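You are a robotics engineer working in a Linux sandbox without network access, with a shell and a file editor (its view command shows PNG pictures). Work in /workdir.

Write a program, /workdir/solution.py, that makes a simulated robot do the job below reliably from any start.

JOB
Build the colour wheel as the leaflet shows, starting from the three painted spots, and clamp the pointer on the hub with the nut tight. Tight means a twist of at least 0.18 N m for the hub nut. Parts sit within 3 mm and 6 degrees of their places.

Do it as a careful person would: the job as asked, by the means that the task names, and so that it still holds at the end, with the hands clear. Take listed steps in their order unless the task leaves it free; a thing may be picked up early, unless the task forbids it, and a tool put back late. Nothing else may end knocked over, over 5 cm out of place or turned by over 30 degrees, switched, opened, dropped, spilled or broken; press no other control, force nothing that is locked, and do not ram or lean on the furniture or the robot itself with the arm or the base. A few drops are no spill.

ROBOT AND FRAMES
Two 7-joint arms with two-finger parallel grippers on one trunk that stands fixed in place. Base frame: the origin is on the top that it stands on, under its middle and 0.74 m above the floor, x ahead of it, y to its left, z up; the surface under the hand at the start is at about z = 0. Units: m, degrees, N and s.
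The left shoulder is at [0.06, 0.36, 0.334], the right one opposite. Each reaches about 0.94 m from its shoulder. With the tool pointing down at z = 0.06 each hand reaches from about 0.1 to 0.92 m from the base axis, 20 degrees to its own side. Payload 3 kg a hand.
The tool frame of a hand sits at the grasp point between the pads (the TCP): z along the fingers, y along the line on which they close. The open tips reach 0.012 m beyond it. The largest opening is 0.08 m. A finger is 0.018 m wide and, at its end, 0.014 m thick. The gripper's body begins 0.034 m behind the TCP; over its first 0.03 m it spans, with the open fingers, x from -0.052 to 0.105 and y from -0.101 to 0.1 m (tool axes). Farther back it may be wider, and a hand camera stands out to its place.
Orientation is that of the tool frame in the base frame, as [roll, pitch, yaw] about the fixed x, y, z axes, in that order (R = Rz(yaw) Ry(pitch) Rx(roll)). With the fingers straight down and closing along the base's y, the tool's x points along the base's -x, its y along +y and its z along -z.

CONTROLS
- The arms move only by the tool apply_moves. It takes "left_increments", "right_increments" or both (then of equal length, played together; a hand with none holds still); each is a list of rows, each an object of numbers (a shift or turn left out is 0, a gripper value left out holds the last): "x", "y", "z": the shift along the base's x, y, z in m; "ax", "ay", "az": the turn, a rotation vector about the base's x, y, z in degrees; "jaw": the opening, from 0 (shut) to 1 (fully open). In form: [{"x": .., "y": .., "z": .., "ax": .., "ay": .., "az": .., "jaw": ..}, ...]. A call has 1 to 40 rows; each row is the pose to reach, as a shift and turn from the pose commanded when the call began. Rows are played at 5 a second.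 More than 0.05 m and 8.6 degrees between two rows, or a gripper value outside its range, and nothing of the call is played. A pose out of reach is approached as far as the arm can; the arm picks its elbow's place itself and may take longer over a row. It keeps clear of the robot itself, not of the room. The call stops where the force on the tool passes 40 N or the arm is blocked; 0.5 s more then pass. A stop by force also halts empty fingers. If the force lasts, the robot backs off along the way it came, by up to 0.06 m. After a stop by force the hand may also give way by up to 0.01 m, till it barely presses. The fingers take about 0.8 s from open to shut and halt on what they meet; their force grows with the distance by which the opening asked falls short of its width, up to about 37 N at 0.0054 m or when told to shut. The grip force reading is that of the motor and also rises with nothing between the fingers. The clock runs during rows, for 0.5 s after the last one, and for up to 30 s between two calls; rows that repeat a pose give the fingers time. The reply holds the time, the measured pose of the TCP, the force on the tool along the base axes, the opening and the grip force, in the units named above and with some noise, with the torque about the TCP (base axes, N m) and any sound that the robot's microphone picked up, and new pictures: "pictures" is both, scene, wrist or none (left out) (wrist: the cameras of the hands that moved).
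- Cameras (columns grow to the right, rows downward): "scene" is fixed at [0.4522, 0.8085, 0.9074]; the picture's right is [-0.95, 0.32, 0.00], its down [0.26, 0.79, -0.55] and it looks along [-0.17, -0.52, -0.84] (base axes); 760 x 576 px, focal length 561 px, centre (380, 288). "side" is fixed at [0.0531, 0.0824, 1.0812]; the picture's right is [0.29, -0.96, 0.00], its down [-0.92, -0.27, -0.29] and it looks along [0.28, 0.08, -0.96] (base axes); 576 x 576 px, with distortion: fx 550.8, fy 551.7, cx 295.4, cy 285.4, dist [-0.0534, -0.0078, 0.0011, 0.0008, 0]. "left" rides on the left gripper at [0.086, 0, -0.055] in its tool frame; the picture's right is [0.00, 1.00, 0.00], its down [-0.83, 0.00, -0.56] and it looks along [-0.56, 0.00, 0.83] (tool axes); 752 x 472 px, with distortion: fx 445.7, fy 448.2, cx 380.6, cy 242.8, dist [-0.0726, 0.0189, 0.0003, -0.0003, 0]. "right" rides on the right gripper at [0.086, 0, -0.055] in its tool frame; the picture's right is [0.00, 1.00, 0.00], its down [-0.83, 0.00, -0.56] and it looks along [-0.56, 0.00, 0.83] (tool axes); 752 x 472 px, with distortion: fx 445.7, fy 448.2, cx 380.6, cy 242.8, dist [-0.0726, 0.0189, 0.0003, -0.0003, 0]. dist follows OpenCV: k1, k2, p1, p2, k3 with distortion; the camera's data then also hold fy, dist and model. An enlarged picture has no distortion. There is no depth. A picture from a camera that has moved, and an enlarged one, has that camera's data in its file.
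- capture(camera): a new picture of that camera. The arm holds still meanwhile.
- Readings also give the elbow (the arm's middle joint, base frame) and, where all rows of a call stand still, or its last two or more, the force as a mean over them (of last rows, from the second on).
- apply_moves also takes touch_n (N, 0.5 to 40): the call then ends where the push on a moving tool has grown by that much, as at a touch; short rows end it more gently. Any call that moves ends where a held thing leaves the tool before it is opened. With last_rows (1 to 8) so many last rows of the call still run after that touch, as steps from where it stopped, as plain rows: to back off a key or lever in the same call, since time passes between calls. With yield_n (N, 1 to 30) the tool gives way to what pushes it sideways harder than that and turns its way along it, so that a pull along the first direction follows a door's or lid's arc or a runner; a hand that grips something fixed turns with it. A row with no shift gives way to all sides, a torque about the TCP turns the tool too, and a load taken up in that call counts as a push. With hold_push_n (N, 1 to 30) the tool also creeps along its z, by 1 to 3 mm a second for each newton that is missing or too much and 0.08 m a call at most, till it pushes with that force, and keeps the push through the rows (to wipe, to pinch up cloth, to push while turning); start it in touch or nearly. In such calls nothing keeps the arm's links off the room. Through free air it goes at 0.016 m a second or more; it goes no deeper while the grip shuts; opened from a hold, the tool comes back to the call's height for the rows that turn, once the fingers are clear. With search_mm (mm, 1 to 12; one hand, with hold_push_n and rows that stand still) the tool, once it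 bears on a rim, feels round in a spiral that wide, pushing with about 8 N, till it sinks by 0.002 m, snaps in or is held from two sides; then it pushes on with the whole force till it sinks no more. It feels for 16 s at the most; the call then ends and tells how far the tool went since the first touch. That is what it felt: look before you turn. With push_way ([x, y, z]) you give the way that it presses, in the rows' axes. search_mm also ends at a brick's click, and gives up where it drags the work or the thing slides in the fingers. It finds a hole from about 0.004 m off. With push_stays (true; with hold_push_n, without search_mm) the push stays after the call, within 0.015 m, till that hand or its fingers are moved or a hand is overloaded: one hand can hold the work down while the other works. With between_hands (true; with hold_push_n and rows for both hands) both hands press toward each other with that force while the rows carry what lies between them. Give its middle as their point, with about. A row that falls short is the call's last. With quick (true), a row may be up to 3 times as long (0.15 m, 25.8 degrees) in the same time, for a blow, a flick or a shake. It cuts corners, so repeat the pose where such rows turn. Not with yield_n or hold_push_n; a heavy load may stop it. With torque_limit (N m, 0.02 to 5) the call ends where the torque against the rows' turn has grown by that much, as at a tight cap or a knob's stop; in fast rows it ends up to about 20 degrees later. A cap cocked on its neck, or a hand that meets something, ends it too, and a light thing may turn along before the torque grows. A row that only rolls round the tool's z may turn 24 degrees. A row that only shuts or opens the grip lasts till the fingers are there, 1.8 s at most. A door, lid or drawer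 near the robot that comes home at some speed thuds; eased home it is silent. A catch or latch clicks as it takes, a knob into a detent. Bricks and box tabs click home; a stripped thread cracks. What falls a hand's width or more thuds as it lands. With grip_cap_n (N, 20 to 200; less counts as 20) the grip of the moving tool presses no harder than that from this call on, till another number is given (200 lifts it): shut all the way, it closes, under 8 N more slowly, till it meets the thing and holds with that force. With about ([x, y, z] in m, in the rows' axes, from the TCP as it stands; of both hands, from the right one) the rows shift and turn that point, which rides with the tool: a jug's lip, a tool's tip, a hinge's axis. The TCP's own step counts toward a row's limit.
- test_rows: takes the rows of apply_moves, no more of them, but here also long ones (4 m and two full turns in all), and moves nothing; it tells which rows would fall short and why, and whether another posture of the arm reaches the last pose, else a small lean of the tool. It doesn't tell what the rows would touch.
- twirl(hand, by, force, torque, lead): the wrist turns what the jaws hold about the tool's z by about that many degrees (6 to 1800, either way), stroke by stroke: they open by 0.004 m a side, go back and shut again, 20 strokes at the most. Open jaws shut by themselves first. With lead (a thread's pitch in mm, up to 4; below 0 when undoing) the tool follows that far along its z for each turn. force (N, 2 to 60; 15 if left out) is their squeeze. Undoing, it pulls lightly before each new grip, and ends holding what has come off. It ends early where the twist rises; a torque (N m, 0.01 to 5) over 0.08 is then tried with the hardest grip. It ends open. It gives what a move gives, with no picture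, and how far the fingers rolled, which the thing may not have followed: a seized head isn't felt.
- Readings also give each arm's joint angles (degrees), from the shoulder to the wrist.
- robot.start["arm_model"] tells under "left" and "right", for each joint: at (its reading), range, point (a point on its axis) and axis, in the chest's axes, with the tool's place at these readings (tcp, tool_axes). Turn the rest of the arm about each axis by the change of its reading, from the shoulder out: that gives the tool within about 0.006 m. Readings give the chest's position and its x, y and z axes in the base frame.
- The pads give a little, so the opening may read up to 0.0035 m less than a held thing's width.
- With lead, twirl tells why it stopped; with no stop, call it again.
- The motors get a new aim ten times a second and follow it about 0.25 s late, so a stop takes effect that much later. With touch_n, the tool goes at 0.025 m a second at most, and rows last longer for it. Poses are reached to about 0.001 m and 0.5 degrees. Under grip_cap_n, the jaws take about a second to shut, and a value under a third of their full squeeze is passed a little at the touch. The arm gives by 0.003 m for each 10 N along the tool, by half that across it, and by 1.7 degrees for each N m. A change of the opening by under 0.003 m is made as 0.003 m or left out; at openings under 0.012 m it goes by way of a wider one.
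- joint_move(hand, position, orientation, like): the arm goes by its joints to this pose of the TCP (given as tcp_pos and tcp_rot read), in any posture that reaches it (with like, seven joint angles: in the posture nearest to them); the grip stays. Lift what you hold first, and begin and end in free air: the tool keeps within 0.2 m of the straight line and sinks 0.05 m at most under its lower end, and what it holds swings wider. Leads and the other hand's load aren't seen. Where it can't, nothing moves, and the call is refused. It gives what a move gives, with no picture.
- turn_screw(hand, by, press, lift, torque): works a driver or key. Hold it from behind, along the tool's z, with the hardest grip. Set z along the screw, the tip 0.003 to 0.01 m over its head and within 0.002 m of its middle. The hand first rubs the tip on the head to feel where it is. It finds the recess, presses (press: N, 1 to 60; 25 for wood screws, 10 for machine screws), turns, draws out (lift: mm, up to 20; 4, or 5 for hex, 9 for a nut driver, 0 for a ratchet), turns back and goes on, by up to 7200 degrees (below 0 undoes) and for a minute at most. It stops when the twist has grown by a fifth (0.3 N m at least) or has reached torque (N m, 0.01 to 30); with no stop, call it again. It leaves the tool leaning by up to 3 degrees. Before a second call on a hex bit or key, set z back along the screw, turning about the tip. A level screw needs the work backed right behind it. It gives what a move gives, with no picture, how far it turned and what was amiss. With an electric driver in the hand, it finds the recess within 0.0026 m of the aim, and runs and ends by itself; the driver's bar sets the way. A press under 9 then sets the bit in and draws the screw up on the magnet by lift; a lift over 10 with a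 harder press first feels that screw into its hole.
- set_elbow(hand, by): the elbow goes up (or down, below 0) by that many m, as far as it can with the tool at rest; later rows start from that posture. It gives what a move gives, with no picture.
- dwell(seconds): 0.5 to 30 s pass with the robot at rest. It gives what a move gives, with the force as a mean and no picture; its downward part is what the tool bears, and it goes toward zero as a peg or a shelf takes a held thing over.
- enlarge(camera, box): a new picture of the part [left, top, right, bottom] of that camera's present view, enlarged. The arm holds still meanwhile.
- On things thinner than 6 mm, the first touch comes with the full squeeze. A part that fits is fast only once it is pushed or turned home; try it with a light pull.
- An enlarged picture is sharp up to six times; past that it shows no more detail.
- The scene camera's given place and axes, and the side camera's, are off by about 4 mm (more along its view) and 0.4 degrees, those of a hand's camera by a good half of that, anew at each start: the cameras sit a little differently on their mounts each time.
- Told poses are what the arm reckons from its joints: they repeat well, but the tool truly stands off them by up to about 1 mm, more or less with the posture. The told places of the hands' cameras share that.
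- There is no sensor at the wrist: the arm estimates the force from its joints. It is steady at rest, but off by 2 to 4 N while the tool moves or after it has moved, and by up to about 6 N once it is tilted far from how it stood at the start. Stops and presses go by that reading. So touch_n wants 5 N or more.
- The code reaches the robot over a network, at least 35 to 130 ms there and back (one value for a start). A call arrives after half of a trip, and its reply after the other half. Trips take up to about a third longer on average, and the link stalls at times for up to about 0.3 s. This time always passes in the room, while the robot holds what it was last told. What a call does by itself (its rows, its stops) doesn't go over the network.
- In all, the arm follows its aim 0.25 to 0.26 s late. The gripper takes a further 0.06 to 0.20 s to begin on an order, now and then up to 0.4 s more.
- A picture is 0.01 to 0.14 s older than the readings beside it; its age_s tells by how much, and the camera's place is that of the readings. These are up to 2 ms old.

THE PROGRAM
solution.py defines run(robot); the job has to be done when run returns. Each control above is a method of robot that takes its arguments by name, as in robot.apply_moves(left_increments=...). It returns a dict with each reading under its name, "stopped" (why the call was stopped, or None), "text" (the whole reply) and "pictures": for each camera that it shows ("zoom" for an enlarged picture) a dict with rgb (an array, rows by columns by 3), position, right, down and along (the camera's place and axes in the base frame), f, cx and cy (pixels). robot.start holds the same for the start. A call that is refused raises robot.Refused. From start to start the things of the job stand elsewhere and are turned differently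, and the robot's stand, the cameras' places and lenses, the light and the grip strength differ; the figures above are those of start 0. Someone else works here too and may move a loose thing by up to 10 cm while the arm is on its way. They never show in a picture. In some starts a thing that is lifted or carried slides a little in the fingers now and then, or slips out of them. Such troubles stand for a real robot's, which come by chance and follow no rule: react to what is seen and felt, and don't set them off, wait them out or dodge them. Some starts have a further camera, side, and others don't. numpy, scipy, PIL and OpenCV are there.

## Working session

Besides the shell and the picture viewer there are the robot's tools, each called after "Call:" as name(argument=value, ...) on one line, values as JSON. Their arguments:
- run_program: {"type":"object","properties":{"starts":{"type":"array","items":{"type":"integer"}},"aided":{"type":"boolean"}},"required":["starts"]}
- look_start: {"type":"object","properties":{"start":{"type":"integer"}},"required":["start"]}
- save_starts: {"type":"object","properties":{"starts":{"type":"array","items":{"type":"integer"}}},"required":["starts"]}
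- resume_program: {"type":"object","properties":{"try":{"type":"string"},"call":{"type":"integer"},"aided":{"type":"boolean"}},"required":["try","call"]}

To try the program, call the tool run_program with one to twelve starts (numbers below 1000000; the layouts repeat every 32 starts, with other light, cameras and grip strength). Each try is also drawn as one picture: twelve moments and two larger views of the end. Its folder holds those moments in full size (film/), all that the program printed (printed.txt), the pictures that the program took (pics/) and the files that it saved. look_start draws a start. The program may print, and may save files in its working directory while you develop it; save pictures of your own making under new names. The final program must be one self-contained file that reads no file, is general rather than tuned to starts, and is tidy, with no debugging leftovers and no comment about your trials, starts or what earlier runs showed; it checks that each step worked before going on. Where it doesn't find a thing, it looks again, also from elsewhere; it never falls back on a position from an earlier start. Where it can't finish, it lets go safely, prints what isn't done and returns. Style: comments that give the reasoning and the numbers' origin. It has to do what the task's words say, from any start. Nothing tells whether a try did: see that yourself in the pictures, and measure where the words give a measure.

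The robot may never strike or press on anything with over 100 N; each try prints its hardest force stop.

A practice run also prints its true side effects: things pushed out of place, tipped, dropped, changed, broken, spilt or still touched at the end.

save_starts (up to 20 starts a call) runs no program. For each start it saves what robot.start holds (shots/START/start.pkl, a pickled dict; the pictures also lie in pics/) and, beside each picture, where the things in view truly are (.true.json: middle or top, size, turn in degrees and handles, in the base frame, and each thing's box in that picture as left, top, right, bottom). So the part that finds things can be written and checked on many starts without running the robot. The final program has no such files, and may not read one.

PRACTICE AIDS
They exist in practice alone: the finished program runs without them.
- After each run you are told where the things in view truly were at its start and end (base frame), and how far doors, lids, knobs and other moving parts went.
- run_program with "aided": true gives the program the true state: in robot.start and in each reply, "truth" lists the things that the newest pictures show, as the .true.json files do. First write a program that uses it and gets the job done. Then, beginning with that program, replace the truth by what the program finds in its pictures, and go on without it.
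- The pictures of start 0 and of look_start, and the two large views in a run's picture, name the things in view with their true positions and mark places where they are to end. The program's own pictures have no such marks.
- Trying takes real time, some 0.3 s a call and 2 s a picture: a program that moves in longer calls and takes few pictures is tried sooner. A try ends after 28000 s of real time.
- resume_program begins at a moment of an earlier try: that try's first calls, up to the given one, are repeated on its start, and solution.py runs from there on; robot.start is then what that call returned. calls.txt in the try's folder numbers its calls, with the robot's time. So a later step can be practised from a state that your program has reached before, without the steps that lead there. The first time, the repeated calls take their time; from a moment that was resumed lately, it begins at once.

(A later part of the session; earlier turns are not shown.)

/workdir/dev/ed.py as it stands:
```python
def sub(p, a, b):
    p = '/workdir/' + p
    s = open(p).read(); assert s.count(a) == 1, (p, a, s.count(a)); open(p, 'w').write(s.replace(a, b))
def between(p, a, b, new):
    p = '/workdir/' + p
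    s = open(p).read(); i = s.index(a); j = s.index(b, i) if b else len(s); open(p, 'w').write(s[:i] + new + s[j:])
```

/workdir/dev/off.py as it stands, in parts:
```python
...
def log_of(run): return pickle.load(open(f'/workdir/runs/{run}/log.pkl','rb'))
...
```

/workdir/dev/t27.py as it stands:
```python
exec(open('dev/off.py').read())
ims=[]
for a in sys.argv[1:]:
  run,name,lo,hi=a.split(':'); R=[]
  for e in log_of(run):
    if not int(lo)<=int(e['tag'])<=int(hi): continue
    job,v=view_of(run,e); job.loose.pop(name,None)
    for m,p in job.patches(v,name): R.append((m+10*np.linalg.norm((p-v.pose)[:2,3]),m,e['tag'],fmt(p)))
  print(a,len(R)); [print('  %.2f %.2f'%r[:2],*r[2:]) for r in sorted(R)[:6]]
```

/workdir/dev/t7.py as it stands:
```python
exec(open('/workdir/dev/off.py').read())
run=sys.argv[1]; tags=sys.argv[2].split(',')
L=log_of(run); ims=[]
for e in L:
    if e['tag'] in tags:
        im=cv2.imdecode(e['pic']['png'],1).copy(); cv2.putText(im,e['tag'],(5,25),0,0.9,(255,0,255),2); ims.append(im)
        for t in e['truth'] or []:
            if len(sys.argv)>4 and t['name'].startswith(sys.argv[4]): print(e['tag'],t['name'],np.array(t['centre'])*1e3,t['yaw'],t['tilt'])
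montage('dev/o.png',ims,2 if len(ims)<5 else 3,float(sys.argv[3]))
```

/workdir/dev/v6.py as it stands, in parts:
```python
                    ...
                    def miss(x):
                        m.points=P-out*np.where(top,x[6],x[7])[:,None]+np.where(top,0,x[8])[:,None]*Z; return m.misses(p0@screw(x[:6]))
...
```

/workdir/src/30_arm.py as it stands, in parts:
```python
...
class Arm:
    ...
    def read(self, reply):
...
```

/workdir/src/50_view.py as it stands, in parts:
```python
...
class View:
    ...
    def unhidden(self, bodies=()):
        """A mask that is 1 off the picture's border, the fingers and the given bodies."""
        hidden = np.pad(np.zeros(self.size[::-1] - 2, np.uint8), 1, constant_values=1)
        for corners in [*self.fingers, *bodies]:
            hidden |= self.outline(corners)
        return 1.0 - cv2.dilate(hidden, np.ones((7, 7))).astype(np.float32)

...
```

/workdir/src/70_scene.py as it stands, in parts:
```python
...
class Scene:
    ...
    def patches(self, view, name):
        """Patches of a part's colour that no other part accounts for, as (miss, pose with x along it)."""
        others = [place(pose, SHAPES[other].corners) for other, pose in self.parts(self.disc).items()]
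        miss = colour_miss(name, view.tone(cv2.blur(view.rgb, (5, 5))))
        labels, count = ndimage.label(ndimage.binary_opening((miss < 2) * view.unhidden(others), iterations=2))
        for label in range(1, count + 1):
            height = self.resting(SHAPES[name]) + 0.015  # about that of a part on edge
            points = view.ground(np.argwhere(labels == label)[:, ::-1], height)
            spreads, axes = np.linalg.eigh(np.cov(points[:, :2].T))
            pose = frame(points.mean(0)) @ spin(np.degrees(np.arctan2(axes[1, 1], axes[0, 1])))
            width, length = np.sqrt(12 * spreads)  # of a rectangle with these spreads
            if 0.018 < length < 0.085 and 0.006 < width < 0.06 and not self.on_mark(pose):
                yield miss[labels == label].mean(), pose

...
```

```bash
cd /workdir && for s in 13 20 0 29; do echo == $s; grep -E "DROP|STUCK|took|SETBACK|topple| in left|refused" runs/045_start$s/notes.txt | grep -v forced | sed -E 's/ c[0-9]+ / /; s/ start=.*//; s/ off=.*//; s/ force=.*//; s/ a=.*//' | cut -c1-90 | tr '\n' '|' | fold -w 4000; echo; grep " check name" runs/045_start$s/notes.txt | grep -o "name=[a-z-]*\|tilt [0-9]*$" | tr '\n' ' '; echo; done
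```

```text
== 13
41 110s SETBACK why=the orange is not where it was|56 140s DROP name=orange at=(274.4,-100.1,63.2 h134.9 s71.8)|75 176s in left=-0.27|89 203s DROP name=violet at=(275.5,-160.0,62.9 h-134.3 s72.1)|113 251s in left=-0.59|127 274s DROP name=primrose at=(276.9,-100.4,63.3 h134.3 s72.0)|159 333s in left=0.35|172 352s DROP name=peach at=(335.9,-100.3,63.0 h90.5 s72.1)|191 387s in left=-0.11|207 410s in left=-0.41|221 432s DROP name=nut at=(295.2,-59.9,63.1 h134.6 s72.0)|254 534s topple patch=(301.7,-36.8,35.9 h65.2 s0.0)|258 543s SETBACK why=the nut is not to be found|273 570s DROP name=nut at=(274.0,39.9,62.9 h134.5 s72.0)|290 604s DROP name=nut at=(294.2,-80.3,62.8 h-133.4 s82.1)|322 704s SETBACK why=the nut is not to be found|351 800s SETBACK why=the nut is not to be found|379 892s STUCK why=the nut is not to be found|
name=orange tilt 0 name=violet tilt 0 name=primrose tilt 0 name=peach tilt 0 name=pointer 
== 20
49 117s DROP name=orange at=(265.5,-0.0,62.8 h-134.5 s71.7)|68 148s in left=-0.65|92 195s in left=-0.39|106 216s DROP name=primrose at=(304.7,-99.9,62.2 h-134.7 s72.2)|131 260s in left=0.95|145 285s DROP name=peach at=(285.1,20.4,63.0 h-135.1 s71.9)|164 316s in left=0.82|186 351s in left=0.17|200 375s DROP name=nut at=(344.8,79.9,63.1 h135.7 s72.0)|236 476s topple patch=(356.7,111.6,35.4 h60.4 s0.0)|240 486s SETBACK why=the nut is not to be found|257 518s DROP name=nut at=(284.3,-0.2,63.0 h-134.8 s71.9)|275 553s DROP name=nut at=(344.9,79.8,63.2 h134.6 s72.0)|311 652s topple patch=(370.8,138.5,35.4 h73.7 s0.0)|315 661s SETBACK why=the nut is not to be found|334 698s in left=7.37|
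name=orange tilt 0 name=green name=primrose tilt 0 name=peach tilt 0 name=pointer 
== 0
46 114s DROP name=orange at=(296.3,-80.0,62.7 h-135.3 s71.9)|66 152s in left=0.17|80 175s DROP name=violet at=(294.8,-120.2,63.1 h-135.6 s72.0)|104 217s in left=-0.11|118 240s DROP name=primrose at=(294.8,-0.2,62.8 h134.7 s82.1)|152 389s topple patch=(282.4,1.6,32.2 h-136.1 s0.0)|156 398s SETBACK why=the primrose is not to be found|178 442s took d=-1.30|188 458s in left=1.62|201 477s DROP name=peach at=(254.3,20.3,63.5 h134.3 s71.9)|221 514s in left=0.60|238 538s in left=-0.54|251 557s DROP name=nut at=(293.3,20.3,62.9 h135.3 s72.2)|268 589s DROP name=nut at=(353.8,-80.1,63.0 h-135.5 s72.1)|286 622s DROP name=nut at=(275.3,0.2,63.4 h135.5 s72.1)|320 723s topple patch=(265.7,-13.2,35.3 h-176.8 s0.0)|324 733s SETBACK why=the nut is not to be found|356 825s topple patch=(264.8,-49.0,35.4 h160.9 s0.0)|360 834s SETBACK why=the nut is not to be found|378 862s in left=6.74|
name=orange tilt 0 name=violet tilt 0 name=primrose tilt 0 name=peach tilt 0 name=pointer 
== 29
46 113s DROP name=orange at=(315.4,-319.7,63.0 h179.8 s72.2)|96 227s took d=-1.30|106 243s in left=0.93|116 260s SETBACK why=the fingers did not close on the violet|133 298s DROP name=violet at=(335.3,-320.3,63.1 h-179.9 s71.8)|167 458s topple patch=(311.6,-291.7,32.8 h104.9 s0.0)|171 469s SETBACK why=the violet is not to be found|185 498s SETBACK why=a part slipped out of the fingers|205 532s in left=-0.25|219 553s DROP name=primrose at=(315.4,0.4,62.7 h134.8 s72.0)|239 592s in left=0.72|252 610s DROP name=peach at=(255.1,-100.0,63.2 h-135.3 s71.9)|272 647s in left=0.86|310 711s in left=0.35|323 730s DROP name=nut at=(294.6,-20.3,63.2 h-134.9 s72.2)|336 759s SETBACK why=the fingers did not get down over the nut|351 785s DROP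 name=nut at=(314.7,0.3,62.8 h135.5 s71.9)|368 822s SETBACK why=a part slipped out of the fingers|387 864s DROP name=nut at=(314.0,-19.8,63.4 h-134.8 s71.9)|421 969s topple patch=(263.2,27.6,36.1 h113.2 s0.0)|425 980s SETBACK why=the nut is not to be found|444 1012s in left=5.90|
name=orange tilt 0 name=violet tilt 0 name=primrose tilt 0 name=peach tilt 0 name=pointer 
```

```bash
cd /workdir && python3 dev/t27.py 045_start13:nut:293:322 045_start13:nut:323:351; python3 - <<'E'
exec(open('dev/off.py').read())
print([e['tag'] for e in log_of('045_start13') if int(e['tag'])>290][:16])
E
python3 dev/t7.py 045_start13 $(python3 -c "
exec(open('dev/off.py').read())
print(','.join([e['tag'] for e in log_of('045_start13') if int(e['tag'])>290][1:5]))") 0.8
```

```text
045_start13:nut:293:322 4
  3.70 1.92 314 (576.7,309.5,35.5 h63.5 s0.0)
  3.79 1.05 294 (614.9,289.3,35.7 h-150.4 s0.0)
  4.21 1.75 294 (600.0,175.6,35.7 h58.1 s0.0)
  4.33 1.81 294 (583.4,308.3,35.7 h56.1 s0.0)
045_start13:nut:323:351 2
  3.71 1.93 337 (576.6,309.9,36.4 h63.7 s0.0)
  4.04 1.04 324 (339.5,-97.8,35.5 h95.1 s0.0)
['294', '298', '300', '303', '306', '309', '311', '314', '316', '318', '320', '322', '324', '327', '329', '331']
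```

View /workdir/dev/o.png

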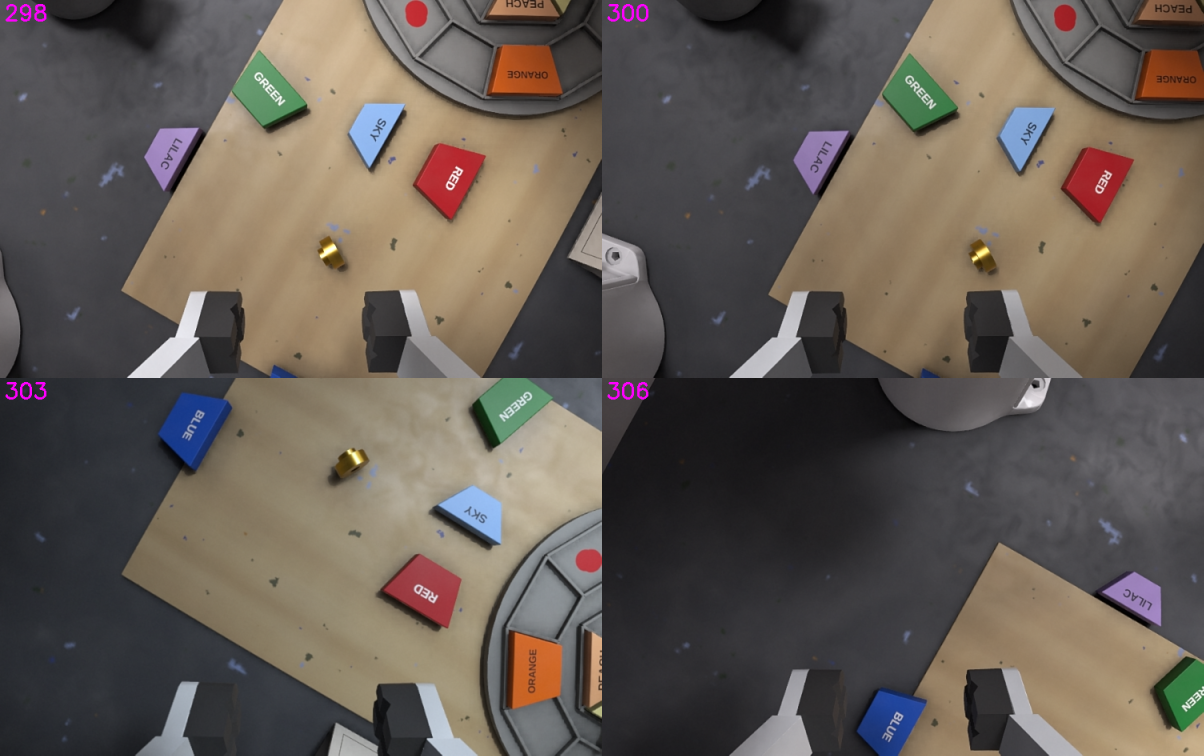

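```bash
cd /workdir && cat > dev/e1.py <<'E'
exec(open('dev/ed.py').read())
P='src/70_scene.py'
sub(P,'''        labels, count = ndimage.label(ndimage.binary_opening((miss < 2) * view.unhidden(others), iterations=2))
''','''        alike = ndimage.binary_opening((miss < 2) * view.unhidden(others))
        labels, count = ndimage.label(ndimage.binary_closing(alike, np.ones((15, 15))))  # across glints
''')
sub(P,'yield miss[labels == label].mean(), pose','yield np.median(miss[labels == label]), pose')
E
python3 dev/e1.py; sed -i 's/sorted(R)\[:6\]/sorted(R)[:4]/' dev/t27.py; python3 dev/t27.py 045_start13:nut:296:322 045_start13:nut:228:254 045_start20:nut:208:236 045_start20:nut:283:311 045_start0:nut:294:320 045_start0:nut:328:356 045_start29:nut:395:421 045_start0:primrose:126:152 045_start29:violet:141:167 042_start0:primrose:337:362 042_start31:nut:613:646
```

```text
045_start13:nut:296:322 4
  1.46 0.96 298 (335.4,-111.2,35.5 h150.2 s0.0)
  1.72 0.95 300 (333.7,-111.7,35.5 h151.8 s0.0)
  1.84 0.92 303 (344.2,-112.8,35.5 h154.3 s0.0)
  3.70 1.93 314 (576.8,309.8,35.5 h64.9 s0.0)
045_start13:nut:228:254 5
  1.30 0.57 229 (299.6,-40.0,35.9 h71.2 s0.0)
  2.49 1.13 232 (312.4,-39.1,35.9 h-168.0 s0.0)
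  3.04 0.79 238 (300.5,-20.8,35.9 h98.1 s0.0)
  3.69 1.90 243 (576.8,310.1,35.9 h66.4 s0.0)
045_start20:nut:208:236 3
  1.20 0.88 208 (356.8,111.6,35.4 h60.6 s0.0)
  2.34 0.58 215 (359.3,125.7,35.4 h66.2 s0.0)
  2.46 0.67 212 (349.4,105.4,35.4 h50.3 s0.0)
045_start20:nut:283:311 3
  1.40 0.78 283 (370.8,138.6,35.4 h74.3 s0.0)
  2.11 0.65 290 (372.4,153.0,35.4 h72.6 s0.0)
  2.76 0.69 287 (365.1,129.1,35.4 h48.2 s0.0)
045_start0:nut:294:320 6
  2.19 1.32 296 (252.1,-12.6,35.3 h-149.4 s0.0)
  2.92 1.03 299 (264.8,-13.1,35.3 h175.0 s0.0)
  3.00 1.03 301 (253.3,4.6,35.3 h65.6 s0.0)
  3.66 1.81 304 (577.3,317.5,35.3 h64.7 s0.0)
045_start0:nut:328:356 7
  1.20 1.00 329 (249.1,-42.8,35.4 h153.4 s0.0)
  1.48 0.95 331 (249.0,-46.4,35.4 h150.5 s0.0)
  2.81 1.00 334 (261.0,-47.1,35.4 h157.6 s0.0)
  3.37 1.06 336 (248.8,-29.6,35.4 h92.8 s0.0)
045_start29:nut:395:421 8
  1.79 0.51 397 (263.3,27.7,36.1 h114.4 s0.0)
  1.84 1.10 395 (265.7,32.3,36.1 h124.1 s0.0)
  2.76 1.19 402 (261.9,46.6,36.1 h109.3 s0.0)
  3.25 1.22 400 (273.2,27.4,36.1 h131.6 s0.0)
045_start0:primrose:126:152 6
  1.41 0.39 128 (276.8,-0.6,32.2 h-135.2 s0.0)
  2.56 0.69 131 (280.6,4.8,32.2 h-166.1 s0.0)
  2.76 0.79 133 (281.7,5.7,32.2 h74.2 s0.0)
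  3.20 0.91 136 (295.0,18.5,32.2 h47.4 s0.0)
045_start29:violet:141:167 2
  1.04 0.49 142 (311.6,-291.7,32.8 h104.9 s0.0)
  2.20 1.01 145 (317.9,-294.6,32.8 h94.3 s0.0)
042_start0:primrose:337:362 6
  0.71 0.47 337 (487.7,-73.3,32.0 h54.4 s0.0)
  1.07 0.52 339 (485.0,-77.3,32.0 h50.6 s0.0)
  3.24 1.24 345 (476.8,-102.3,32.0 h45.9 s0.0)
  3.65 1.38 342 (481.1,-77.6,32.0 h-152.6 s0.0)
042_start31:nut:613:646 2
  1.62 1.37 617 (282.3,289.3,35.5 h-141.1 s0.0)
  3.88 1.63 613 (584.3,277.6,35.7 h60.8 s0.0)
```

```bash
cd /workdir && python3 dev/build.py dev/tail.py && wc -l src/*.py solution.py && cat dev/build.py dev/tail.py && ls runs | tail -20
```

```text
2087 lines
   111 src/00_head.py
    79 src/10_kin.py
    78 src/20_room.py
   219 src/30_arm.py
    88 src/40_parts.py
   296 src/50_view.py
    64 src/60_grips.py
   367 src/70_scene.py
   703 src/80_job.py
  2087 solution.py
  4092 total
import sys, glob
# usage: build.py [extra tail files]; joins src/NN_*.py into solution.py
parts=sorted(glob.glob('/workdir/src/[0-9][0-9]_*.py'))
upto=None
args=sys.argv[1:]
if args and args[0].isdigit(): upto=args.pop(0); parts=[p for p in parts if p.split('/')[-1][:2]<=upto]
text=''.join(open(p).read() for p in parts+args)
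open('/workdir/solution.py','w').write(text.rstrip()+'\n')
print(len(text.splitlines()),'lines')


# ---- development only
import pickle, time, traceback, os, copy
np.set_printoptions(precision=2, suppress=True, linewidth=200)
LOG, NOTES, STATE, STATES = [], open('notes.txt', 'w'), {}, {}
def fmt(v):
    if isinstance(v, np.ndarray) and v.shape == (4, 4):
        return f'({v[0,3]*1e3:.1f},{v[1,3]*1e3:.1f},{v[2,3]*1e3:.1f} h{heading(v):.1f} s{slant(v):.1f})'
    if isinstance(v, np.ndarray): return '[' + ' '.join(f'{x:.2f}' if abs(x) < 10 else f'{x:.0f}' for x in v) + ']'
    if isinstance(v, float): return f'{v:.2f}'
    if isinstance(v, tuple): return '(' + ','.join(fmt(x) for x in v) + ')'
    return str(v)
def snapshot(job):
    d = {k: copy.deepcopy(getattr(job, k)) for k in ('disc', 'leaflet', 'places', 'loose', 'seated', 'home', 'handled', 'upturned', 'tight', 'most', 'idle')}
    d['grip'] = job.grip and dict(vars(job.grip)); d['busy'] = job.busy and job.busy.side
    d['arms'] = [{k: getattr(a, k) for k in ('mount', 'white', 'load', 'rest', 'q', 'pose', 'opening')} for a in job.arms]
    return d
def restore(job, d):
    for k, v in d.items():
        if k == 'arms':
            for a, s in zip(job.arms, v):
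                for kk in ('mount', 'white', 'load', 'rest'): setattr(a, kk, s[kk])
        elif k == 'grip': job.grip = v and Grip(**v)
        elif k == 'busy': job.busy = next((a for a in job.arms if a.side == v), None)
        else: setattr(job, k, v)
def note(self, what, view=None, **k):
    extra = ''
    if what == 'state': STATES[STATE.get('n', 0)] = snapshot(self)
    if k.get('pose') is not None and 'name' in k and STATE.get('truth'):
        n = k['name'].replace('-', ' '); sh = PARTS[k['name']][0]
        for t in STATE['truth']:
            if t['name'] in (n + ' hue tile', n + ' tint tile', n, 'wheel ' + n):
                extra = f" TRUE err {fmt((place(k['pose'], -sh.thickness / 2 * Z) - t['centre']) * 1e3)} yaw {wrap(heading(k['pose']) - t['yaw'] - 90, min(sh.period,360)):.1f} tilt {t['tilt']}"
    NOTES.write(f"{STATE.get('n',0)} {STATE.get('clock',0):.0f}s c{time.process_time():.0f} {what} " + ' '.join(f'{a}={fmt(b)}' for a, b in k.items()) + extra + '\n'); NOTES.flush()
    if view is not None and hasattr(view, 'entry'): view.entry.setdefault('notes', []).append((what, k))
Scene.note = Arm.note = note
_read, _init = Arm.read, View.__init__
def read(self, reply):
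    STATE['clock'] = reply['clock']; STATE['grip'] = max(STATE.get('grip', 0), reply[self.side + '_grip_force'])
    if reply.get('truth'): STATE['truth'] = reply['truth']
    if reply['stopped']: note(None, 'stopped', why=reply['stopped'])
    for line in reply['text'].split('\n'):
        if 'sound' in line or 'heard' in line: note(None, 'SOUND', line=line)
    return _read(self, reply)
def init(self, arm, picture):
    _init(self, arm, picture); job = STATE.get('job')
    pic = {k: v for k, v in picture.items() if k != 'rgb'} | {'png': cv2.imencode('.png', picture['rgb'], [cv2.IMWRITE_PNG_COMPRESSION, 1])[1]}
    self.entry = dict(tag=str(STATE.get('n')), side=arm.side, pose=arm.pose, opening=arm.opening, q=arm.q, truth=STATE.get('truth'), pic=pic, state=snapshot(job))
    LOG.append(self.entry)
Arm.read, View.__init__ = read, init
class Counted:
    def __init__(s, r): s._r = r
    def __getattr__(s, k):
        f = getattr(s._r, k)
        if k in ('start', 'Refused'): return f
        def g(**a):
            out = f(**a)
            STATE['n'] = STATE.get('n', 0) + 1
            return out
        return g
def run(robot):
    t = time.time(); job = STATE['job'] = Job(Counted(robot))
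    pickle.dump({k: v for k, v in robot.start.items() if k != 'pictures'}, open('start.pkl', 'wb'))
    try:
        if robot.start['clock'] > 0:
            folder, call = open('/workdir/dev/resume.txt').read().split()
            restore(job, pickle.load(open(f'/workdir/runs/{folder}/states.pkl', 'rb'))[int(call)]); STATE['n'] = int(call)
            resume(job)
        else:
            work(job)
    except (Stuck, Setback) as e:
        print('STUCK', e, [n for n in PARTS if n not in job.seated])
    except Exception:
        traceback.print_exc(limit=-2)
    try:
        job.wind_up()
    finally:
        pickle.dump(LOG, open('log.pkl', 'wb')); pickle.dump(STATES, open('states.pkl', 'wb'))
        print('real', round(time.time() - t), 'cpu', round(time.process_time()), 'pictures', len(LOG), 'seated', len(job.seated), 'tight', job.tight, 'grip', STATE.get('grip'))
def work(job): job.build()
def resume(job): job.go_on()
041_start10
041_start29
041_start47
042_start0
042_start10
042_start13
042_start19
042_start20
042_start29
042_start31
042_start6
043_start0
043_start13
043_start20
044_start13
044_start20
045_start0
045_start13
045_start20
045_start29
```

```bash
cd /workdir && cat src/00_head.py src/10_kin.py src/20_room.py
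```

```text
"""Build the colour wheel: 18 tiles into the disc's pockets, then the pointer and the nut.

All measuring is done with the hand cameras, by fitting models of the parts to the pictures.
Poses are 4 x 4 matrices in the base frame; lengths are in metres and angles in degrees.
"""
import itertools
from collections import Counter
from contextlib import suppress
from dataclasses import dataclass, replace

import cv2
import numpy as np
from scipy import ndimage
from scipy.optimize import least_squares, linear_sum_assignment
from scipy.spatial import ConvexHull
from scipy.spatial.transform import Rotation


class Stuck(Exception):
    """The job cannot be carried on; the message says why."""


class Setback(Exception):
    """A move or a grip did not work out: take stock and plan anew."""


# ---------------------------------------------------------------------------- geometry

X, Y, Z = np.eye(3)
inv = np.linalg.inv


def unit(v):
    return v / np.maximum(np.linalg.norm(v, axis=-1, keepdims=True), 1e-12)


def dot(a, b):
    return np.sum(a * b, axis=-1)


def wrap(degrees, period=360.0):
    return (degrees + period / 2) % period - period / 2


def turn(axis, degrees):
    """Rotation matrices about one unit axis, for one angle or an array of them."""
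    a = np.radians(np.asarray(degrees, float))[..., None, None]
    k = np.cross(np.eye(3), axis)
    return np.eye(3) + np.sin(a) * k + (1 - np.cos(a)) * (k @ k)


def angle_about(axis, a, b):
    """The turn about an axis that brings vector a round to vector b."""
    return np.degrees(np.arctan2(dot(axis, np.cross(a, b)),
                                 dot(a, b) - dot(axis, a) * dot(axis, b)))


def frame(position=(0, 0, 0), rot=np.eye(3)):
    pose = np.eye(4)
    pose[:3, :3], pose[:3, 3] = rot, position
    return pose


def spin(degrees, axis=Z):
    return frame(rot=turn(axis, degrees))


def screw(step):
    """The pose for a shift (first three numbers) and a rotation vector in degrees (last three)."""
    return frame(step[:3], cv2.Rodrigues(np.radians(step[3:6]))[0])


def unscrew(pose):
    return np.r_[pose[:3, 3], Rotation.from_matrix(pose[:3, :3]).as_rotvec(degrees=True)]


def place(pose, points):
    return np.asarray(points, float) @ pose[:3, :3].T + pose[:3, 3]


def place_at_each(poses, points):
    poses = np.asarray(poses)
    return points @ poses[:, :3, :3].transpose(0, 2, 1) + poses[:, None, :3, 3]


def raised(pose, height):
    return frame(height * Z) @ pose


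def heading(pose):
    return np.degrees(np.arctan2(pose[1, 0], pose[0, 0]))


def slant(pose):
    """How far a pose's z axis is from the vertical."""
    return np.degrees(np.arccos(min(abs(pose[2, 2]), 1.0)))


def distance(a, b):
    return np.linalg.norm(a[:3, 3] - b[:3, 3])


def ring(radius, count, start=0.0):
    """Corners of a regular polygon in the plane z = 0, anticlockwise."""
    return radius * turn(Z, start + np.arange(count) * 360 / count)[:, :, 0]


def lattice(xs, ys, zs):
    return np.array(list(itertools.product(xs, ys, zs)), float)


# ---------------------------------------------------------------------------- kinematics

class Chain:
    """Forward and closed-form inverse kinematics of one arm, from robot.start["arm_model"]."""

    def __init__(self, model, chest, chest_axes):
        axes = np.array(chest_axes, float)
        self.at = np.array(model["at"], float)
        self.low, self.high = np.array(model["range"], float).T
        self.points = chest + np.array(model["point"], float) @ axes
        self.axes = unit(np.array(model["axis"], float) @ axes)
        self.tcp = chest + np.array(model["tcp"], float) @ axes
        tool = (np.array(model["tool_axes"], float) @ axes).T
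        self.tool = Rotation.from_matrix(tool).as_matrix()
        self.shoulder, self.elbow, self.wrist = self.points[[1, 3, 5]]
        self.upper = np.linalg.norm(self.elbow - self.shoulder)
        self.fore = np.linalg.norm(self.wrist - self.elbow)

    def links(self, q):
        """For postures q (n x 7): how each link has moved since the start (n x 7 x 4 x 4)."""
        q = np.atleast_2d(q)
        moved = np.tile(np.eye(4), (len(q), 7, 1, 1))
        for j in range(7):
            own = turn(self.axes[j], q[:, j] - self.at[j])
            moved[:, j, :3, :3], moved[:, j, :3, 3] = own, self.points[j] - own @ self.points[j]
            if j:
                moved[:, j] = moved[:, j - 1] @ moved[:, j]
        return moved

    def forward(self, q):
        return self.links(q)[:, 6] @ frame(self.tcp, self.tool)

    def inverse(self, pose, step=2.0):
        """All postures for a tool pose, sampled over the one free motion of seven joints.

        The pose and a value of joint 7 fix the wrist. Its distance from the shoulder gives
        joint 4, the direction to the shoulder joints 5 and 6, and what is left joints 1 to 3.
        """
        ax = self.axes
        hand = pose[:3, :3] @ self.tool.T
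        q7 = np.arange(self.low[6] + 1, self.high[6], step)
        back7 = turn(ax[6], self.at[6] - q7)
        offset = self.points[6] + back7 @ (self.wrist - self.points[6]) - self.tcp
        wrist = pose[:3, 3] + offset @ hand.T
        span = np.linalg.norm(self.shoulder - wrist, axis=1)
        cosine = (self.upper ** 2 + self.fore ** 2 - span ** 2) / (2 * self.upper * self.fore)
        keep = np.abs(cosine) < 1
        q7, link6, wrist = q7[keep], hand @ back7[keep], wrist[keep]
        bend = angle_about(ax[3], self.shoulder - self.elbow, self.wrist - self.elbow)
        d4 = np.sign(bend) * np.degrees(np.arccos(cosine[keep])) - bend
        seen4 = self.elbow + turn(ax[3], -d4) @ (self.shoulder - self.elbow) - self.wrist
        seen6 = np.einsum("nji,nj->ni", link6, self.shoulder - wrist)
        found = []
        for d5, d6, ok in two_turns(ax[4], ax[5], unit(seen6), unit(seen4)):
            link3 = link6 @ turn(ax[5], -d6) @ turn(ax[4], -d5) @ turn(ax[3], -d4)
            for d1, d2, fine in two_turns(ax[0], ax[1], ax[2], link3 @ ax[2]):
                rest = turn(ax[1], -d2) @ turn(ax[0], -d1) @ link3
                d3 = angle_about(ax[2], ax[3], rest @ ax[3])
                q = self.at + np.stack([d1, d2, d3, d4, d5, d6, q7 - self.at[6]], 1)
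                found.append(q[ok & fine])
        middle = (self.low + self.high) / 2
        q = middle + wrap(np.concatenate(found) - middle)
        return q[self.slack(q) > 0]

    def slack(self, q):
        """Degrees left to the nearest joint limit."""
        return np.minimum(q - self.low, self.high - q).min(-1)


def two_turns(first, second, start, goal):
    """Both pairs of angles with turn(first) @ turn(second) @ start = goal, for square axes."""
    a, b = dot(goal, first), dot(start, second)
    rest = 1 - a * a - b * b
    for sign in (1, -1):
        between = (a[..., None] * first + np.asarray(b)[..., None] * second
                   + sign * np.sqrt(np.maximum(rest, 0))[..., None] * np.cross(first, second))
        yield angle_about(first, between, goal), angle_about(second, start, between), rest > 0


# ---------------------------------------------------------------------------- obstacles

class Solid:
    """A convex obstacle, the hull of some corners, grown by a margin."""

    def __init__(self, corners, margin=0.0):
        self.planes = np.unique(ConvexHull(corners).equations.round(6), axis=0)
        self.margin = margin
        self.low, self.high = np.min(corners, 0), np.max(corners, 0)

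    def gap(self, points):
        return (points @ self.planes[:, :3].T + self.planes[:, 3]).max(-1) - self.margin


class Rod:
    """An obstacle made of all points within a radius of a line piece."""

    def __init__(self, start, end, radius):
        self.start, self.along = np.array(start, float), np.subtract(end, start)
        self.margin = radius
        self.low, self.high = np.minimum(start, end), np.maximum(start, end)

    def gap(self, points):
        share = np.clip((points - self.start) @ self.along / dot(self.along, self.along), 0, 1)
        return np.linalg.norm(points - self.start - share[..., None] * self.along, axis=-1) - self.margin


AMPLE = 0.03  # gaps wider than this are all equally good


def gaps_to(room, points, radii=0.0):
    """For each obstacle, its smallest gap to each row of balls (rows x balls x 3), at most AMPLE."""
    radii = np.broadcast_to(radii, points.shape[:2])
    low, high = points - (radii + AMPLE)[..., None], points + (radii + AMPLE)[..., None]
    gaps = np.full((len(room), len(points)), AMPLE)
    for least, thing in zip(gaps, room):
        near = ((high > thing.low - thing.margin) & (low < thing.high + thing.margin)).all(-1)
        if near.any():
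            np.minimum.at(least, np.nonzero(near)[0], thing.gap(points[near]) - radii[near])
    return gaps


# The robot's own camera mast and its foot bracket stand between the arms and lean backwards.
MAST = [Rod((0.01, 0, 0), (0.01, 0, 0.05), 0.055), Rod((0.02, 0, 0), (-0.2, 0, 1.1), 0.06),
        Rod((0.055, 0, 0.105), (-0.1, 0, 0.105), 0.04)]
# The arms stay near the table. It stands in a corner, with a wall from 0.68 m to the right on.
FENCE = [Solid(lattice((-2, 2), (0.92, 2), (-1, 2))), Solid(lattice((-2, 2), (-2, -0.63), (-1, 2))),
         Solid(lattice((-2, -0.28), (-2, 2), (-1, 2)))]

# Points on the hand in the tool frame: palm, body, the box on its back and the camera.
HAND = np.concatenate([
    lattice((-0.02, 0, 0.02), np.linspace(-0.092, 0.092, 11), [-0.034]),
    lattice((-0.024, 0.024), np.linspace(-0.101, 0.101, 9), (-0.043, -0.075, -0.11)),
    lattice((-0.052,), (-0.015, 0.015), (-0.045, -0.083)),
    lattice((0.045, 0.07, 0.105), (-0.014, 0.014), (-0.048, -0.082))])
TIP = 0.012      # the finger tips lie this far beyond the TCP
PAD = 0.009      # half the width of a finger's end
FULL_JAW = 0.08
# One finger, its pad in the plane y = 0: 18 x 14.3 mm at the tip, thicker towards the palm.
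FINGER = np.concatenate([
    lattice(np.linspace(-PAD, PAD, 5), np.linspace(0, 0.0143, 4), [TIP]),
    lattice((-PAD, 0, PAD), (0, 0.0143), [-0.0055]),
    lattice((-0.0105, 0, 0.0105), (0, 0.0253), (-0.022, -0.034))])


def fingers(opening):
    one = FINGER + opening / 2 * Y
    return one, one * (1, -1, 1)


def hand_points(opening, load=None):
    return np.concatenate([HAND, *fingers(opening)] + ([] if load is None else [load]))


def hand_clearance(room, poses, points):
    return gaps_to(room, place_at_each(poses, points)).min(0)
```

```bash
cd /workdir && cat src/30_arm.py src/40_parts.py
```

```text
# ---------------------------------------------------------------------------- moving an arm

DOWN = frame(rot=np.diag([-1.0, 1.0, -1.0]))  # fingers down, camera towards the robot
# The hand camera in the tool frame, with its axes right, down and along the view.
CAMERA = frame((0.086, 0, -0.055), np.array([[0, 1, 0], [-0.828, 0, -0.561], [-0.561, 0, 0.828]]).T)
# Cost of a degree in each joint: the shoulder moves the whole arm, the wrist very little.
JOINT_WEIGHT = np.array([1.0, 1.0, 0.7, 1.0, 0.4, 0.6, 0.3])
SELF_GAP = 0.107  # the controller keeps the hand this far from the axis of an arm's column
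TOUCH = 14        # N, twice the worst error of the force reading during a move
CARRY = 0.085     # height of the TCP on the way: a held tile clears the stud by 1 cm
EMPTY = 0.012     # no grip on a part is as narrow as this


class Arm:
    """One arm: its latest readings, the planning of its moves, and its camera."""

    def __init__(self, robot, side):
        start = robot.start
        self.robot, self.side = robot, side
        self.chain = chain = Chain(start["arm_model"][side], np.array(start["chest position"]),
                                   start["chest axes"])
        self.column = Rod(chain.shoulder * (1, 1, 0), chain.shoulder, SELF_GAP)
        # Balls round elbow, forearm and wrist, as (link, centre at the start, radius).
        balls = [(3, chain.elbow + s * chain.axes[3], 0.065) for s in (-0.04, 0.04)]
        balls += [(3, chain.elbow + s * (chain.wrist - chain.elbow), 0.07) for s in (0.25, 0.5, 0.75)]
        balls += [(4, chain.wrist + s * chain.axes[5], 0.06) for s in (-0.06, 0, 0.06)]
        balls += [(6, chain.tcp - s * chain.tool[:, 2], 0.055) for s in (0.15, 0.21, 0.26)]
        self.ball_link, centres, self.ball_radius = map(np.array, zip(*balls))
        self.ball_centre = np.c_[centres, np.ones(len(balls))]
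        self.mount = np.zeros(6)  # correction of the camera's told pose, in its own frame
        self.white = np.ones(3)   # colour of the grey disc in this camera
        self.load = None          # points on the thing held, in the tool frame
        self.read(start)
        self.rest = self.q        # where it stands while the other arm works

    def read(self, reply):
        own = {key[len(self.side) + 1:]: value for key, value in reply.items()
               if key.startswith(self.side + "_")}
        rot = Rotation.from_euler("xyz", own["tcp_rot"], degrees=True).as_matrix()
        self.pose = frame(own["tcp_pos"], rot)
        self.q = np.array(own["joint angles"], float)
        self.force = np.array(own["contact_force"], float)
        self.opening = own["opening"]
        self.stopped = reply["stopped"]
        if self.load is not None and self.opening < EMPTY:
            self.load = None
            raise Setback("a part slipped out of the fingers")
        return reply

    def as_obstacles(self, q):
        """The arm in a posture, with the 3 cm that the controller keeps between the arms."""
        chain, moved = self.chain, self.chain.links(q)[0]
        axle = moved[0, :3, :3] @ chain.axes[1] * 0.045
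        joints = [chain.shoulder, place(moved[2], chain.elbow), place(moved[4], chain.wrist),
                  place(moved[6], chain.tcp - 0.2 * chain.tool[:, 2]), place(moved[6], chain.tcp)]
        return [self.column, Rod(chain.shoulder - axle, chain.shoulder + axle, 0.122),
                *(Rod(a, b, r) for a, b, r in zip(joints, joints[1:], (0.1, 0.13, 0.12, 0.14)))]

    # ---- planning

    def link_gaps(self, room, q):
        moved = self.chain.links(q)[:, self.ball_link]
        return gaps_to(room, (moved @ self.ball_centre[..., None])[..., :3, 0], self.ball_radius)

    def postures(self, room, poses):
        """Postures at the first pose from which the arm can go on through the others.

        Returns a few (cost, posture), cheapest first. Straight moves let the elbow sink back
        into the arm's plane, so postures with joint 3 near zero cost least. A tightly folded
        arm follows its aim less well.
        """
        first = now = None
        for pose in poses:
            q = self.chain.inverse(pose)
            q = q[(self.chain.slack(q) > 2.5) & (np.abs(q[:, 2]) < 75)]
            q = q[self.link_gaps(room, q).min(0) > 0] if len(q) else q
            if not len(q):
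                return []
            if first is None:
                first, now, slack = q, q, self.chain.slack(q)
                continue
            # A straight move takes the nearest posture; one further off is another branch.
            change = np.abs(now[:, None] - q[None]).max(-1)
            fine = change.min(1) < 35
            first, now = first[fine], q[change.argmin(1)[fine]]
            slack = np.minimum(slack[fine], self.chain.slack(now))
        cost = (np.abs(first[:, 2]) + 0.25 * np.abs(first[:, 4]) + 3 * np.maximum(15 - slack, 0)
                + 1.5 * np.maximum(now[:, 3] - 150, 0)
                + 0.1 * np.linalg.norm((first - self.q) * JOINT_WEIGHT, axis=1))
        best = []
        for i in np.argsort(cost):
            if len(best) < 3 and all(np.abs(first[i] - q).max() > 60 for _, q in best):
                best.append((cost[i], first[i]))
        return best

    def passable(self, room, a, b):
        """Whether turning the joints evenly from a to b keeps clear, and a load low and level."""
        q = np.linspace(a, b, 3 + int(np.abs((b - a) * JOINT_WEIGHT).max() / 1.5))
        poses = self.chain.forward(q)
        if self.load is not None:
            for track, allowed in ((poses[:, 2, 3], 0.02), (poses[:, 2, 2], 0.1)):
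                if np.abs(track - np.linspace(track[0], track[-1], len(q))).max() > allowed:
                    return False
        hand = place_at_each(poses, hand_points(self.opening, self.load))
        gaps = np.minimum(gaps_to(room, hand), self.link_gaps(room, q))
        # The ends may be tight, but in between the way must not close in on anything and leave it again.
        before, after = np.maximum.accumulate(gaps, 1), np.maximum.accumulate(gaps[:, ::-1], 1)[:, ::-1]
        return gaps[:, -1].min() > -0.01 and np.all(gaps >= np.minimum(np.minimum(before, after) - 0.002, 0.012))

    def halfway(self, room, a, b):
        """Clear postures near the middle of a and b, with the tool's height and slant between."""
        ends, middle = self.chain.forward([a, b]), self.chain.forward((a + b) / 2)[0]
        axis = unit(ends[:, :3, 2].sum(0))
        level = Rotation.align_vectors([axis], [middle[:3, 2]])[0].as_matrix()
        middle = frame((*middle[:2, 3], ends[:, 2, 3].mean()), level @ middle[:3, :3])
        shifts = np.concatenate([[0 * Z]] + [np.r_[ring(r, 8), [r * Z]] for r in (0.03, 0.07, 0.12, 0.2)])
        poses = np.array([frame(shift) @ middle for shift in shifts])
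        poses = poses[hand_clearance(room, poses, hand_points(self.opening, self.load)) > 0.02]
        found = []
        for pose in poses[:8]:
            q = self.chain.inverse(pose, 4.0)
            q = q[self.chain.slack(q) > 3]
            off = np.linalg.norm((q - (a + b) / 2) * JOINT_WEIGHT, axis=1)
            for i in np.argsort(off)[:8:2]:
                if self.link_gaps(room, q[i]).min() > 0.012:
                    found.append((off[i], q[i]))
                    break
        return [q for _, q in sorted(found, key=lambda item: item[0])[:2]]

    def route(self, room, a, b, depth=4):
        """Postures that lead from a to b, found by bending the way at its middle; or None."""
        if self.passable(room, a, b):
            return [b]
        for via in self.halfway(room, a, b) if depth else []:
            first = self.route(room, a, via, depth - 1)
            second = first and self.route(room, via, b, depth - 1)
            if second:
                return first + second
        return None

    # ---- moving

    def travel(self, room, plans):
        """Go to the first pose of the best plan; a plan is (cost, poses to be reached in turn).

        Returns the index of the plan taken, or None where none can be reached.
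        """
        options = [(cost + extra, i, q) for i, (extra, poses) in enumerate(plans)
                   for cost, q in self.postures(room, poses)]
        for _, i, goal in sorted(options, key=lambda option: option[0])[:8]:
            way = self.route(room, self.q, goal)
            while way:
                skip = next((k for k in range(len(way) - 1, 0, -1)
                             if self.passable(room, self.q, way[k])), 0)
                way = way[skip + 1:] if self.swing(way[skip]) else None
            if way is not None:
                return i
        return None

    def swing(self, goal):
        """Turn the joints evenly to a posture. With a load, a long move may only be taken in parts."""
        for _ in range(5):
            share = next((share for share in (1, 0.7, 0.5, 0.3, 0.15)
                          if self.joint_move(self.q + share * (goal - self.q))), None)
            if share in (1, None):
                break
            self.note("split", None, share=share, q=self.q, goal=goal)
        if share != 1: self.note("refused", None, a=self.q, b=goal)
        return share == 1

    def joint_move(self, q):
        pose = self.chain.forward(q)[0]
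        euler = Rotation.from_matrix(pose[:3, :3]).as_euler("xyz", degrees=True)
        try:
            self.read(self.robot.joint_move(hand=self.side, position=pose[:3, 3].tolist(),
                                            orientation=euler.tolist(), like=q.tolist()))
        except self.robot.Refused as refusal:
            self.note("refusal", None, why=str(refusal), q=q)
            return False
        if self.stopped:
            raise Setback(self.stopped)
        return True

    def rows(self, goal, stride=0.03):
        """Rows for a straight move from the measured pose, which takes up the arm's sag."""
        step = unscrew(frame(goal[:3, 3] - self.pose[:3, 3], goal[:3, :3] @ self.pose[:3, :3].T))
        count = min(int(max(np.linalg.norm(step[:3]) / stride, np.linalg.norm(step[3:]) / 7)) + 1, 40)
        return [dict(zip(("x", "y", "z", "ax", "ay", "az"), (step * k / count).tolist()))
                for k in range(1, count + 1)]

    def play(self, rows, **options):
        try:
            return self.read(self.robot.apply_moves(**{self.side + "_increments": rows}, **options))
        except self.robot.Refused as refusal:
            raise Setback(str(refusal)) from refusal

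    def slide(self, goal):
        """A straight move through free air."""
        self.play(self.rows(goal))
        if self.stopped or distance(self.pose, goal) > 0.004:
            raise Setback(self.stopped or "the arm fell short of its aim")

    def lower(self, goal, beyond=0.0):
        """Go down to a pose or a little beyond, stopping at a touch; gives the height left over."""
        self.play(self.rows(raised(goal, -beyond), 0.003), touch_n=TOUCH)
        return self.pose[2, 3] - goal[2, 3]

    def rise(self):
        """Straight up to carrying height."""
        self.play(self.rows(raised(self.pose, max(CARRY - self.pose[2, 3], 0.04))))

    def set_jaw(self, opening):
        self.play([{"jaw": float(np.clip(opening / FULL_JAW, 0, 1))}])

    def look(self):
        """A picture after a still row, so that it is not older than the end of the last move."""
        return View(self, self.play([{"z": 0.0}], pictures="wrist")["pictures"][self.side])


# ---------------------------------------------------------------------------- the parts

BEVEL = 0.00018


class Shape:
    """A flat part: an outline (anticlockwise, in the plane of its top face) and a thickness.

    collar is the lower piece of that thickness in which the part is narrower than its outline,
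    and rim holds points round a hole in its middle.
    """

    def __init__(self, outline, thickness, period, spacing=0.003, collar=0.0, rim=None):
        self.top = np.c_[np.array(outline, float)[:, :2], np.zeros(len(outline))]
        self.thickness = thickness
        self.period = period  # it looks the same after this turn
        self.corners = np.r_[self.top, self.top - thickness * Z]
        sides = np.roll(self.top, -1, 0) - self.top
        counts = np.maximum(np.linalg.norm(sides, axis=1) / spacing - 1, 0).round().astype(int)
        # Points along the top edges, each with the outward direction of its side.
        self.edge = np.concatenate([np.linspace(corner, corner + side, count + 2)[1:-1]
                                    for corner, side, count in zip(self.top, sides, counts)])
        self.outward = np.repeat(unit(np.cross(sides, Z)), counts, 0)
        # The edges are rounded, so they show this far inside the sharp outline.
        self.edge -= BEVEL * (self.outward + Z)
        self.foot = self.edge - (thickness - collar - 3 * BEVEL) * Z
        self.body = np.r_[self.corners, self.edge[::3] - thickness * Z]  # too dense for the stud to slip through
        if rim is not None:
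            self.edge, self.foot = np.r_[self.edge, rim], np.r_[self.foot, rim]
            self.outward = np.r_[self.outward, -unit(rim * (1, 1, 0))]


def trapezium(depth, long, short):
    """A tile, with x pointing to its long side, which faces outwards on the disc."""
    outline = [(depth, -long), (depth, long), (-depth, short), (-depth, -short)]
    return Shape(np.array(outline) / 2, 0.013, 360)


HUE = trapezium(0.042, 0.0645, 0.042)
TINT = trapezium(0.031, 0.0647, 0.0289)
POINTER = Shape([(0.08, -0.0015), (0.08, 0.0015), (0.02, 0.013), (-0.02, 0.013),
                 (-0.08, 0.0015), (-0.08, -0.0015), (-0.02, -0.013), (0.02, -0.013)], 0.008, 180)
NUT = Shape(ring(0.014, 12, 15), 0.016, 30, 0.0018, 0.005, ring(0.0043, 12))
# Upside down it has the same outline, and the hole's rim stands above that by the collar's height.
UPTURNED_NUT = Shape(NUT.top, 0.011, 30, 0.0018, rim=ring(0.0043, 12) + 0.005 * Z)

LEAFLET = 0.42, 0.3  # an A3 sheet

# The disc's frame lies in the plane of the ribs' tops, with x towards the yellow spot.
DISC_RADIUS = 0.144
FLOOR, MAT = -0.0042, -0.0132  # heights of the pockets' floor and of the mat
RIB = 0.003                    # width of a rib
BOSS, STUD = (0.012, 0.0128), (0.004, 0.0348)  # radius and top
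# The two rings of pockets: number of sides, and distances of the inner and outer rib's middle.
RINGS = {HUE: (12, 0.084, 0.13), TINT: (6, 0.027, 0.062)}


def rib_points():
    """Points along the middle of all ribs, away from the junctions, and directions across them."""
    points, across = [], []
    for sides, inner, outer in RINGS.values():
        half = np.pi / sides
        for out, corner in zip(ring(1, sides), ring(1, sides, 180 / sides)):
            for reach, count in ((outer, 7), (inner, 5)):
                for share in np.linspace(-0.7, 0.7, count):
                    points.append(reach * (out + share * np.tan(half) * np.cross(Z, out)))
                    across.append(out)
            for share in np.linspace(0.2, 0.8, 6):
                points.append((inner + share * (outer - inner)) / np.cos(half) * corner)
                across.append(np.cross(Z, corner))
    return np.array(points), np.array(across)


RIB_POINTS, RIB_ACROSS = rib_points()


# Each part's shape and the hue angle (degrees) and saturation of its top under white light.
PARTS = {
    "yellow": (HUE, 51, 0.75), "yellow-orange": (HUE, 37, 0.68), "orange": (HUE, 20, 0.70),
    "red-orange": (HUE, 6, 0.70), "red": (HUE, -3, 0.74), "red-violet": (HUE, -34, 0.59),
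    "violet": (HUE, -98, 0.58), "blue-violet": (HUE, -117, 0.55), "blue": (HUE, -136, 0.68),
    "blue-green": (HUE, -175, 0.6), "green": (HUE, 135, 0.6), "yellow-green": (HUE, 80, 0.6),
    "primrose": (TINT, 55, 0.31), "peach": (TINT, 26, 0.36), "rose": (TINT, -12, 0.40),
    "lilac": (TINT, -100, 0.28), "sky": (TINT, -145, 0.37), "mint": (TINT, 135, 0.28),
    "pointer": (POINTER, 0, 0.0), "nut": (NUT, 42, 0.67)}
SHAPES = {name: shape for name, (shape, _, _) in PARTS.items()}
```

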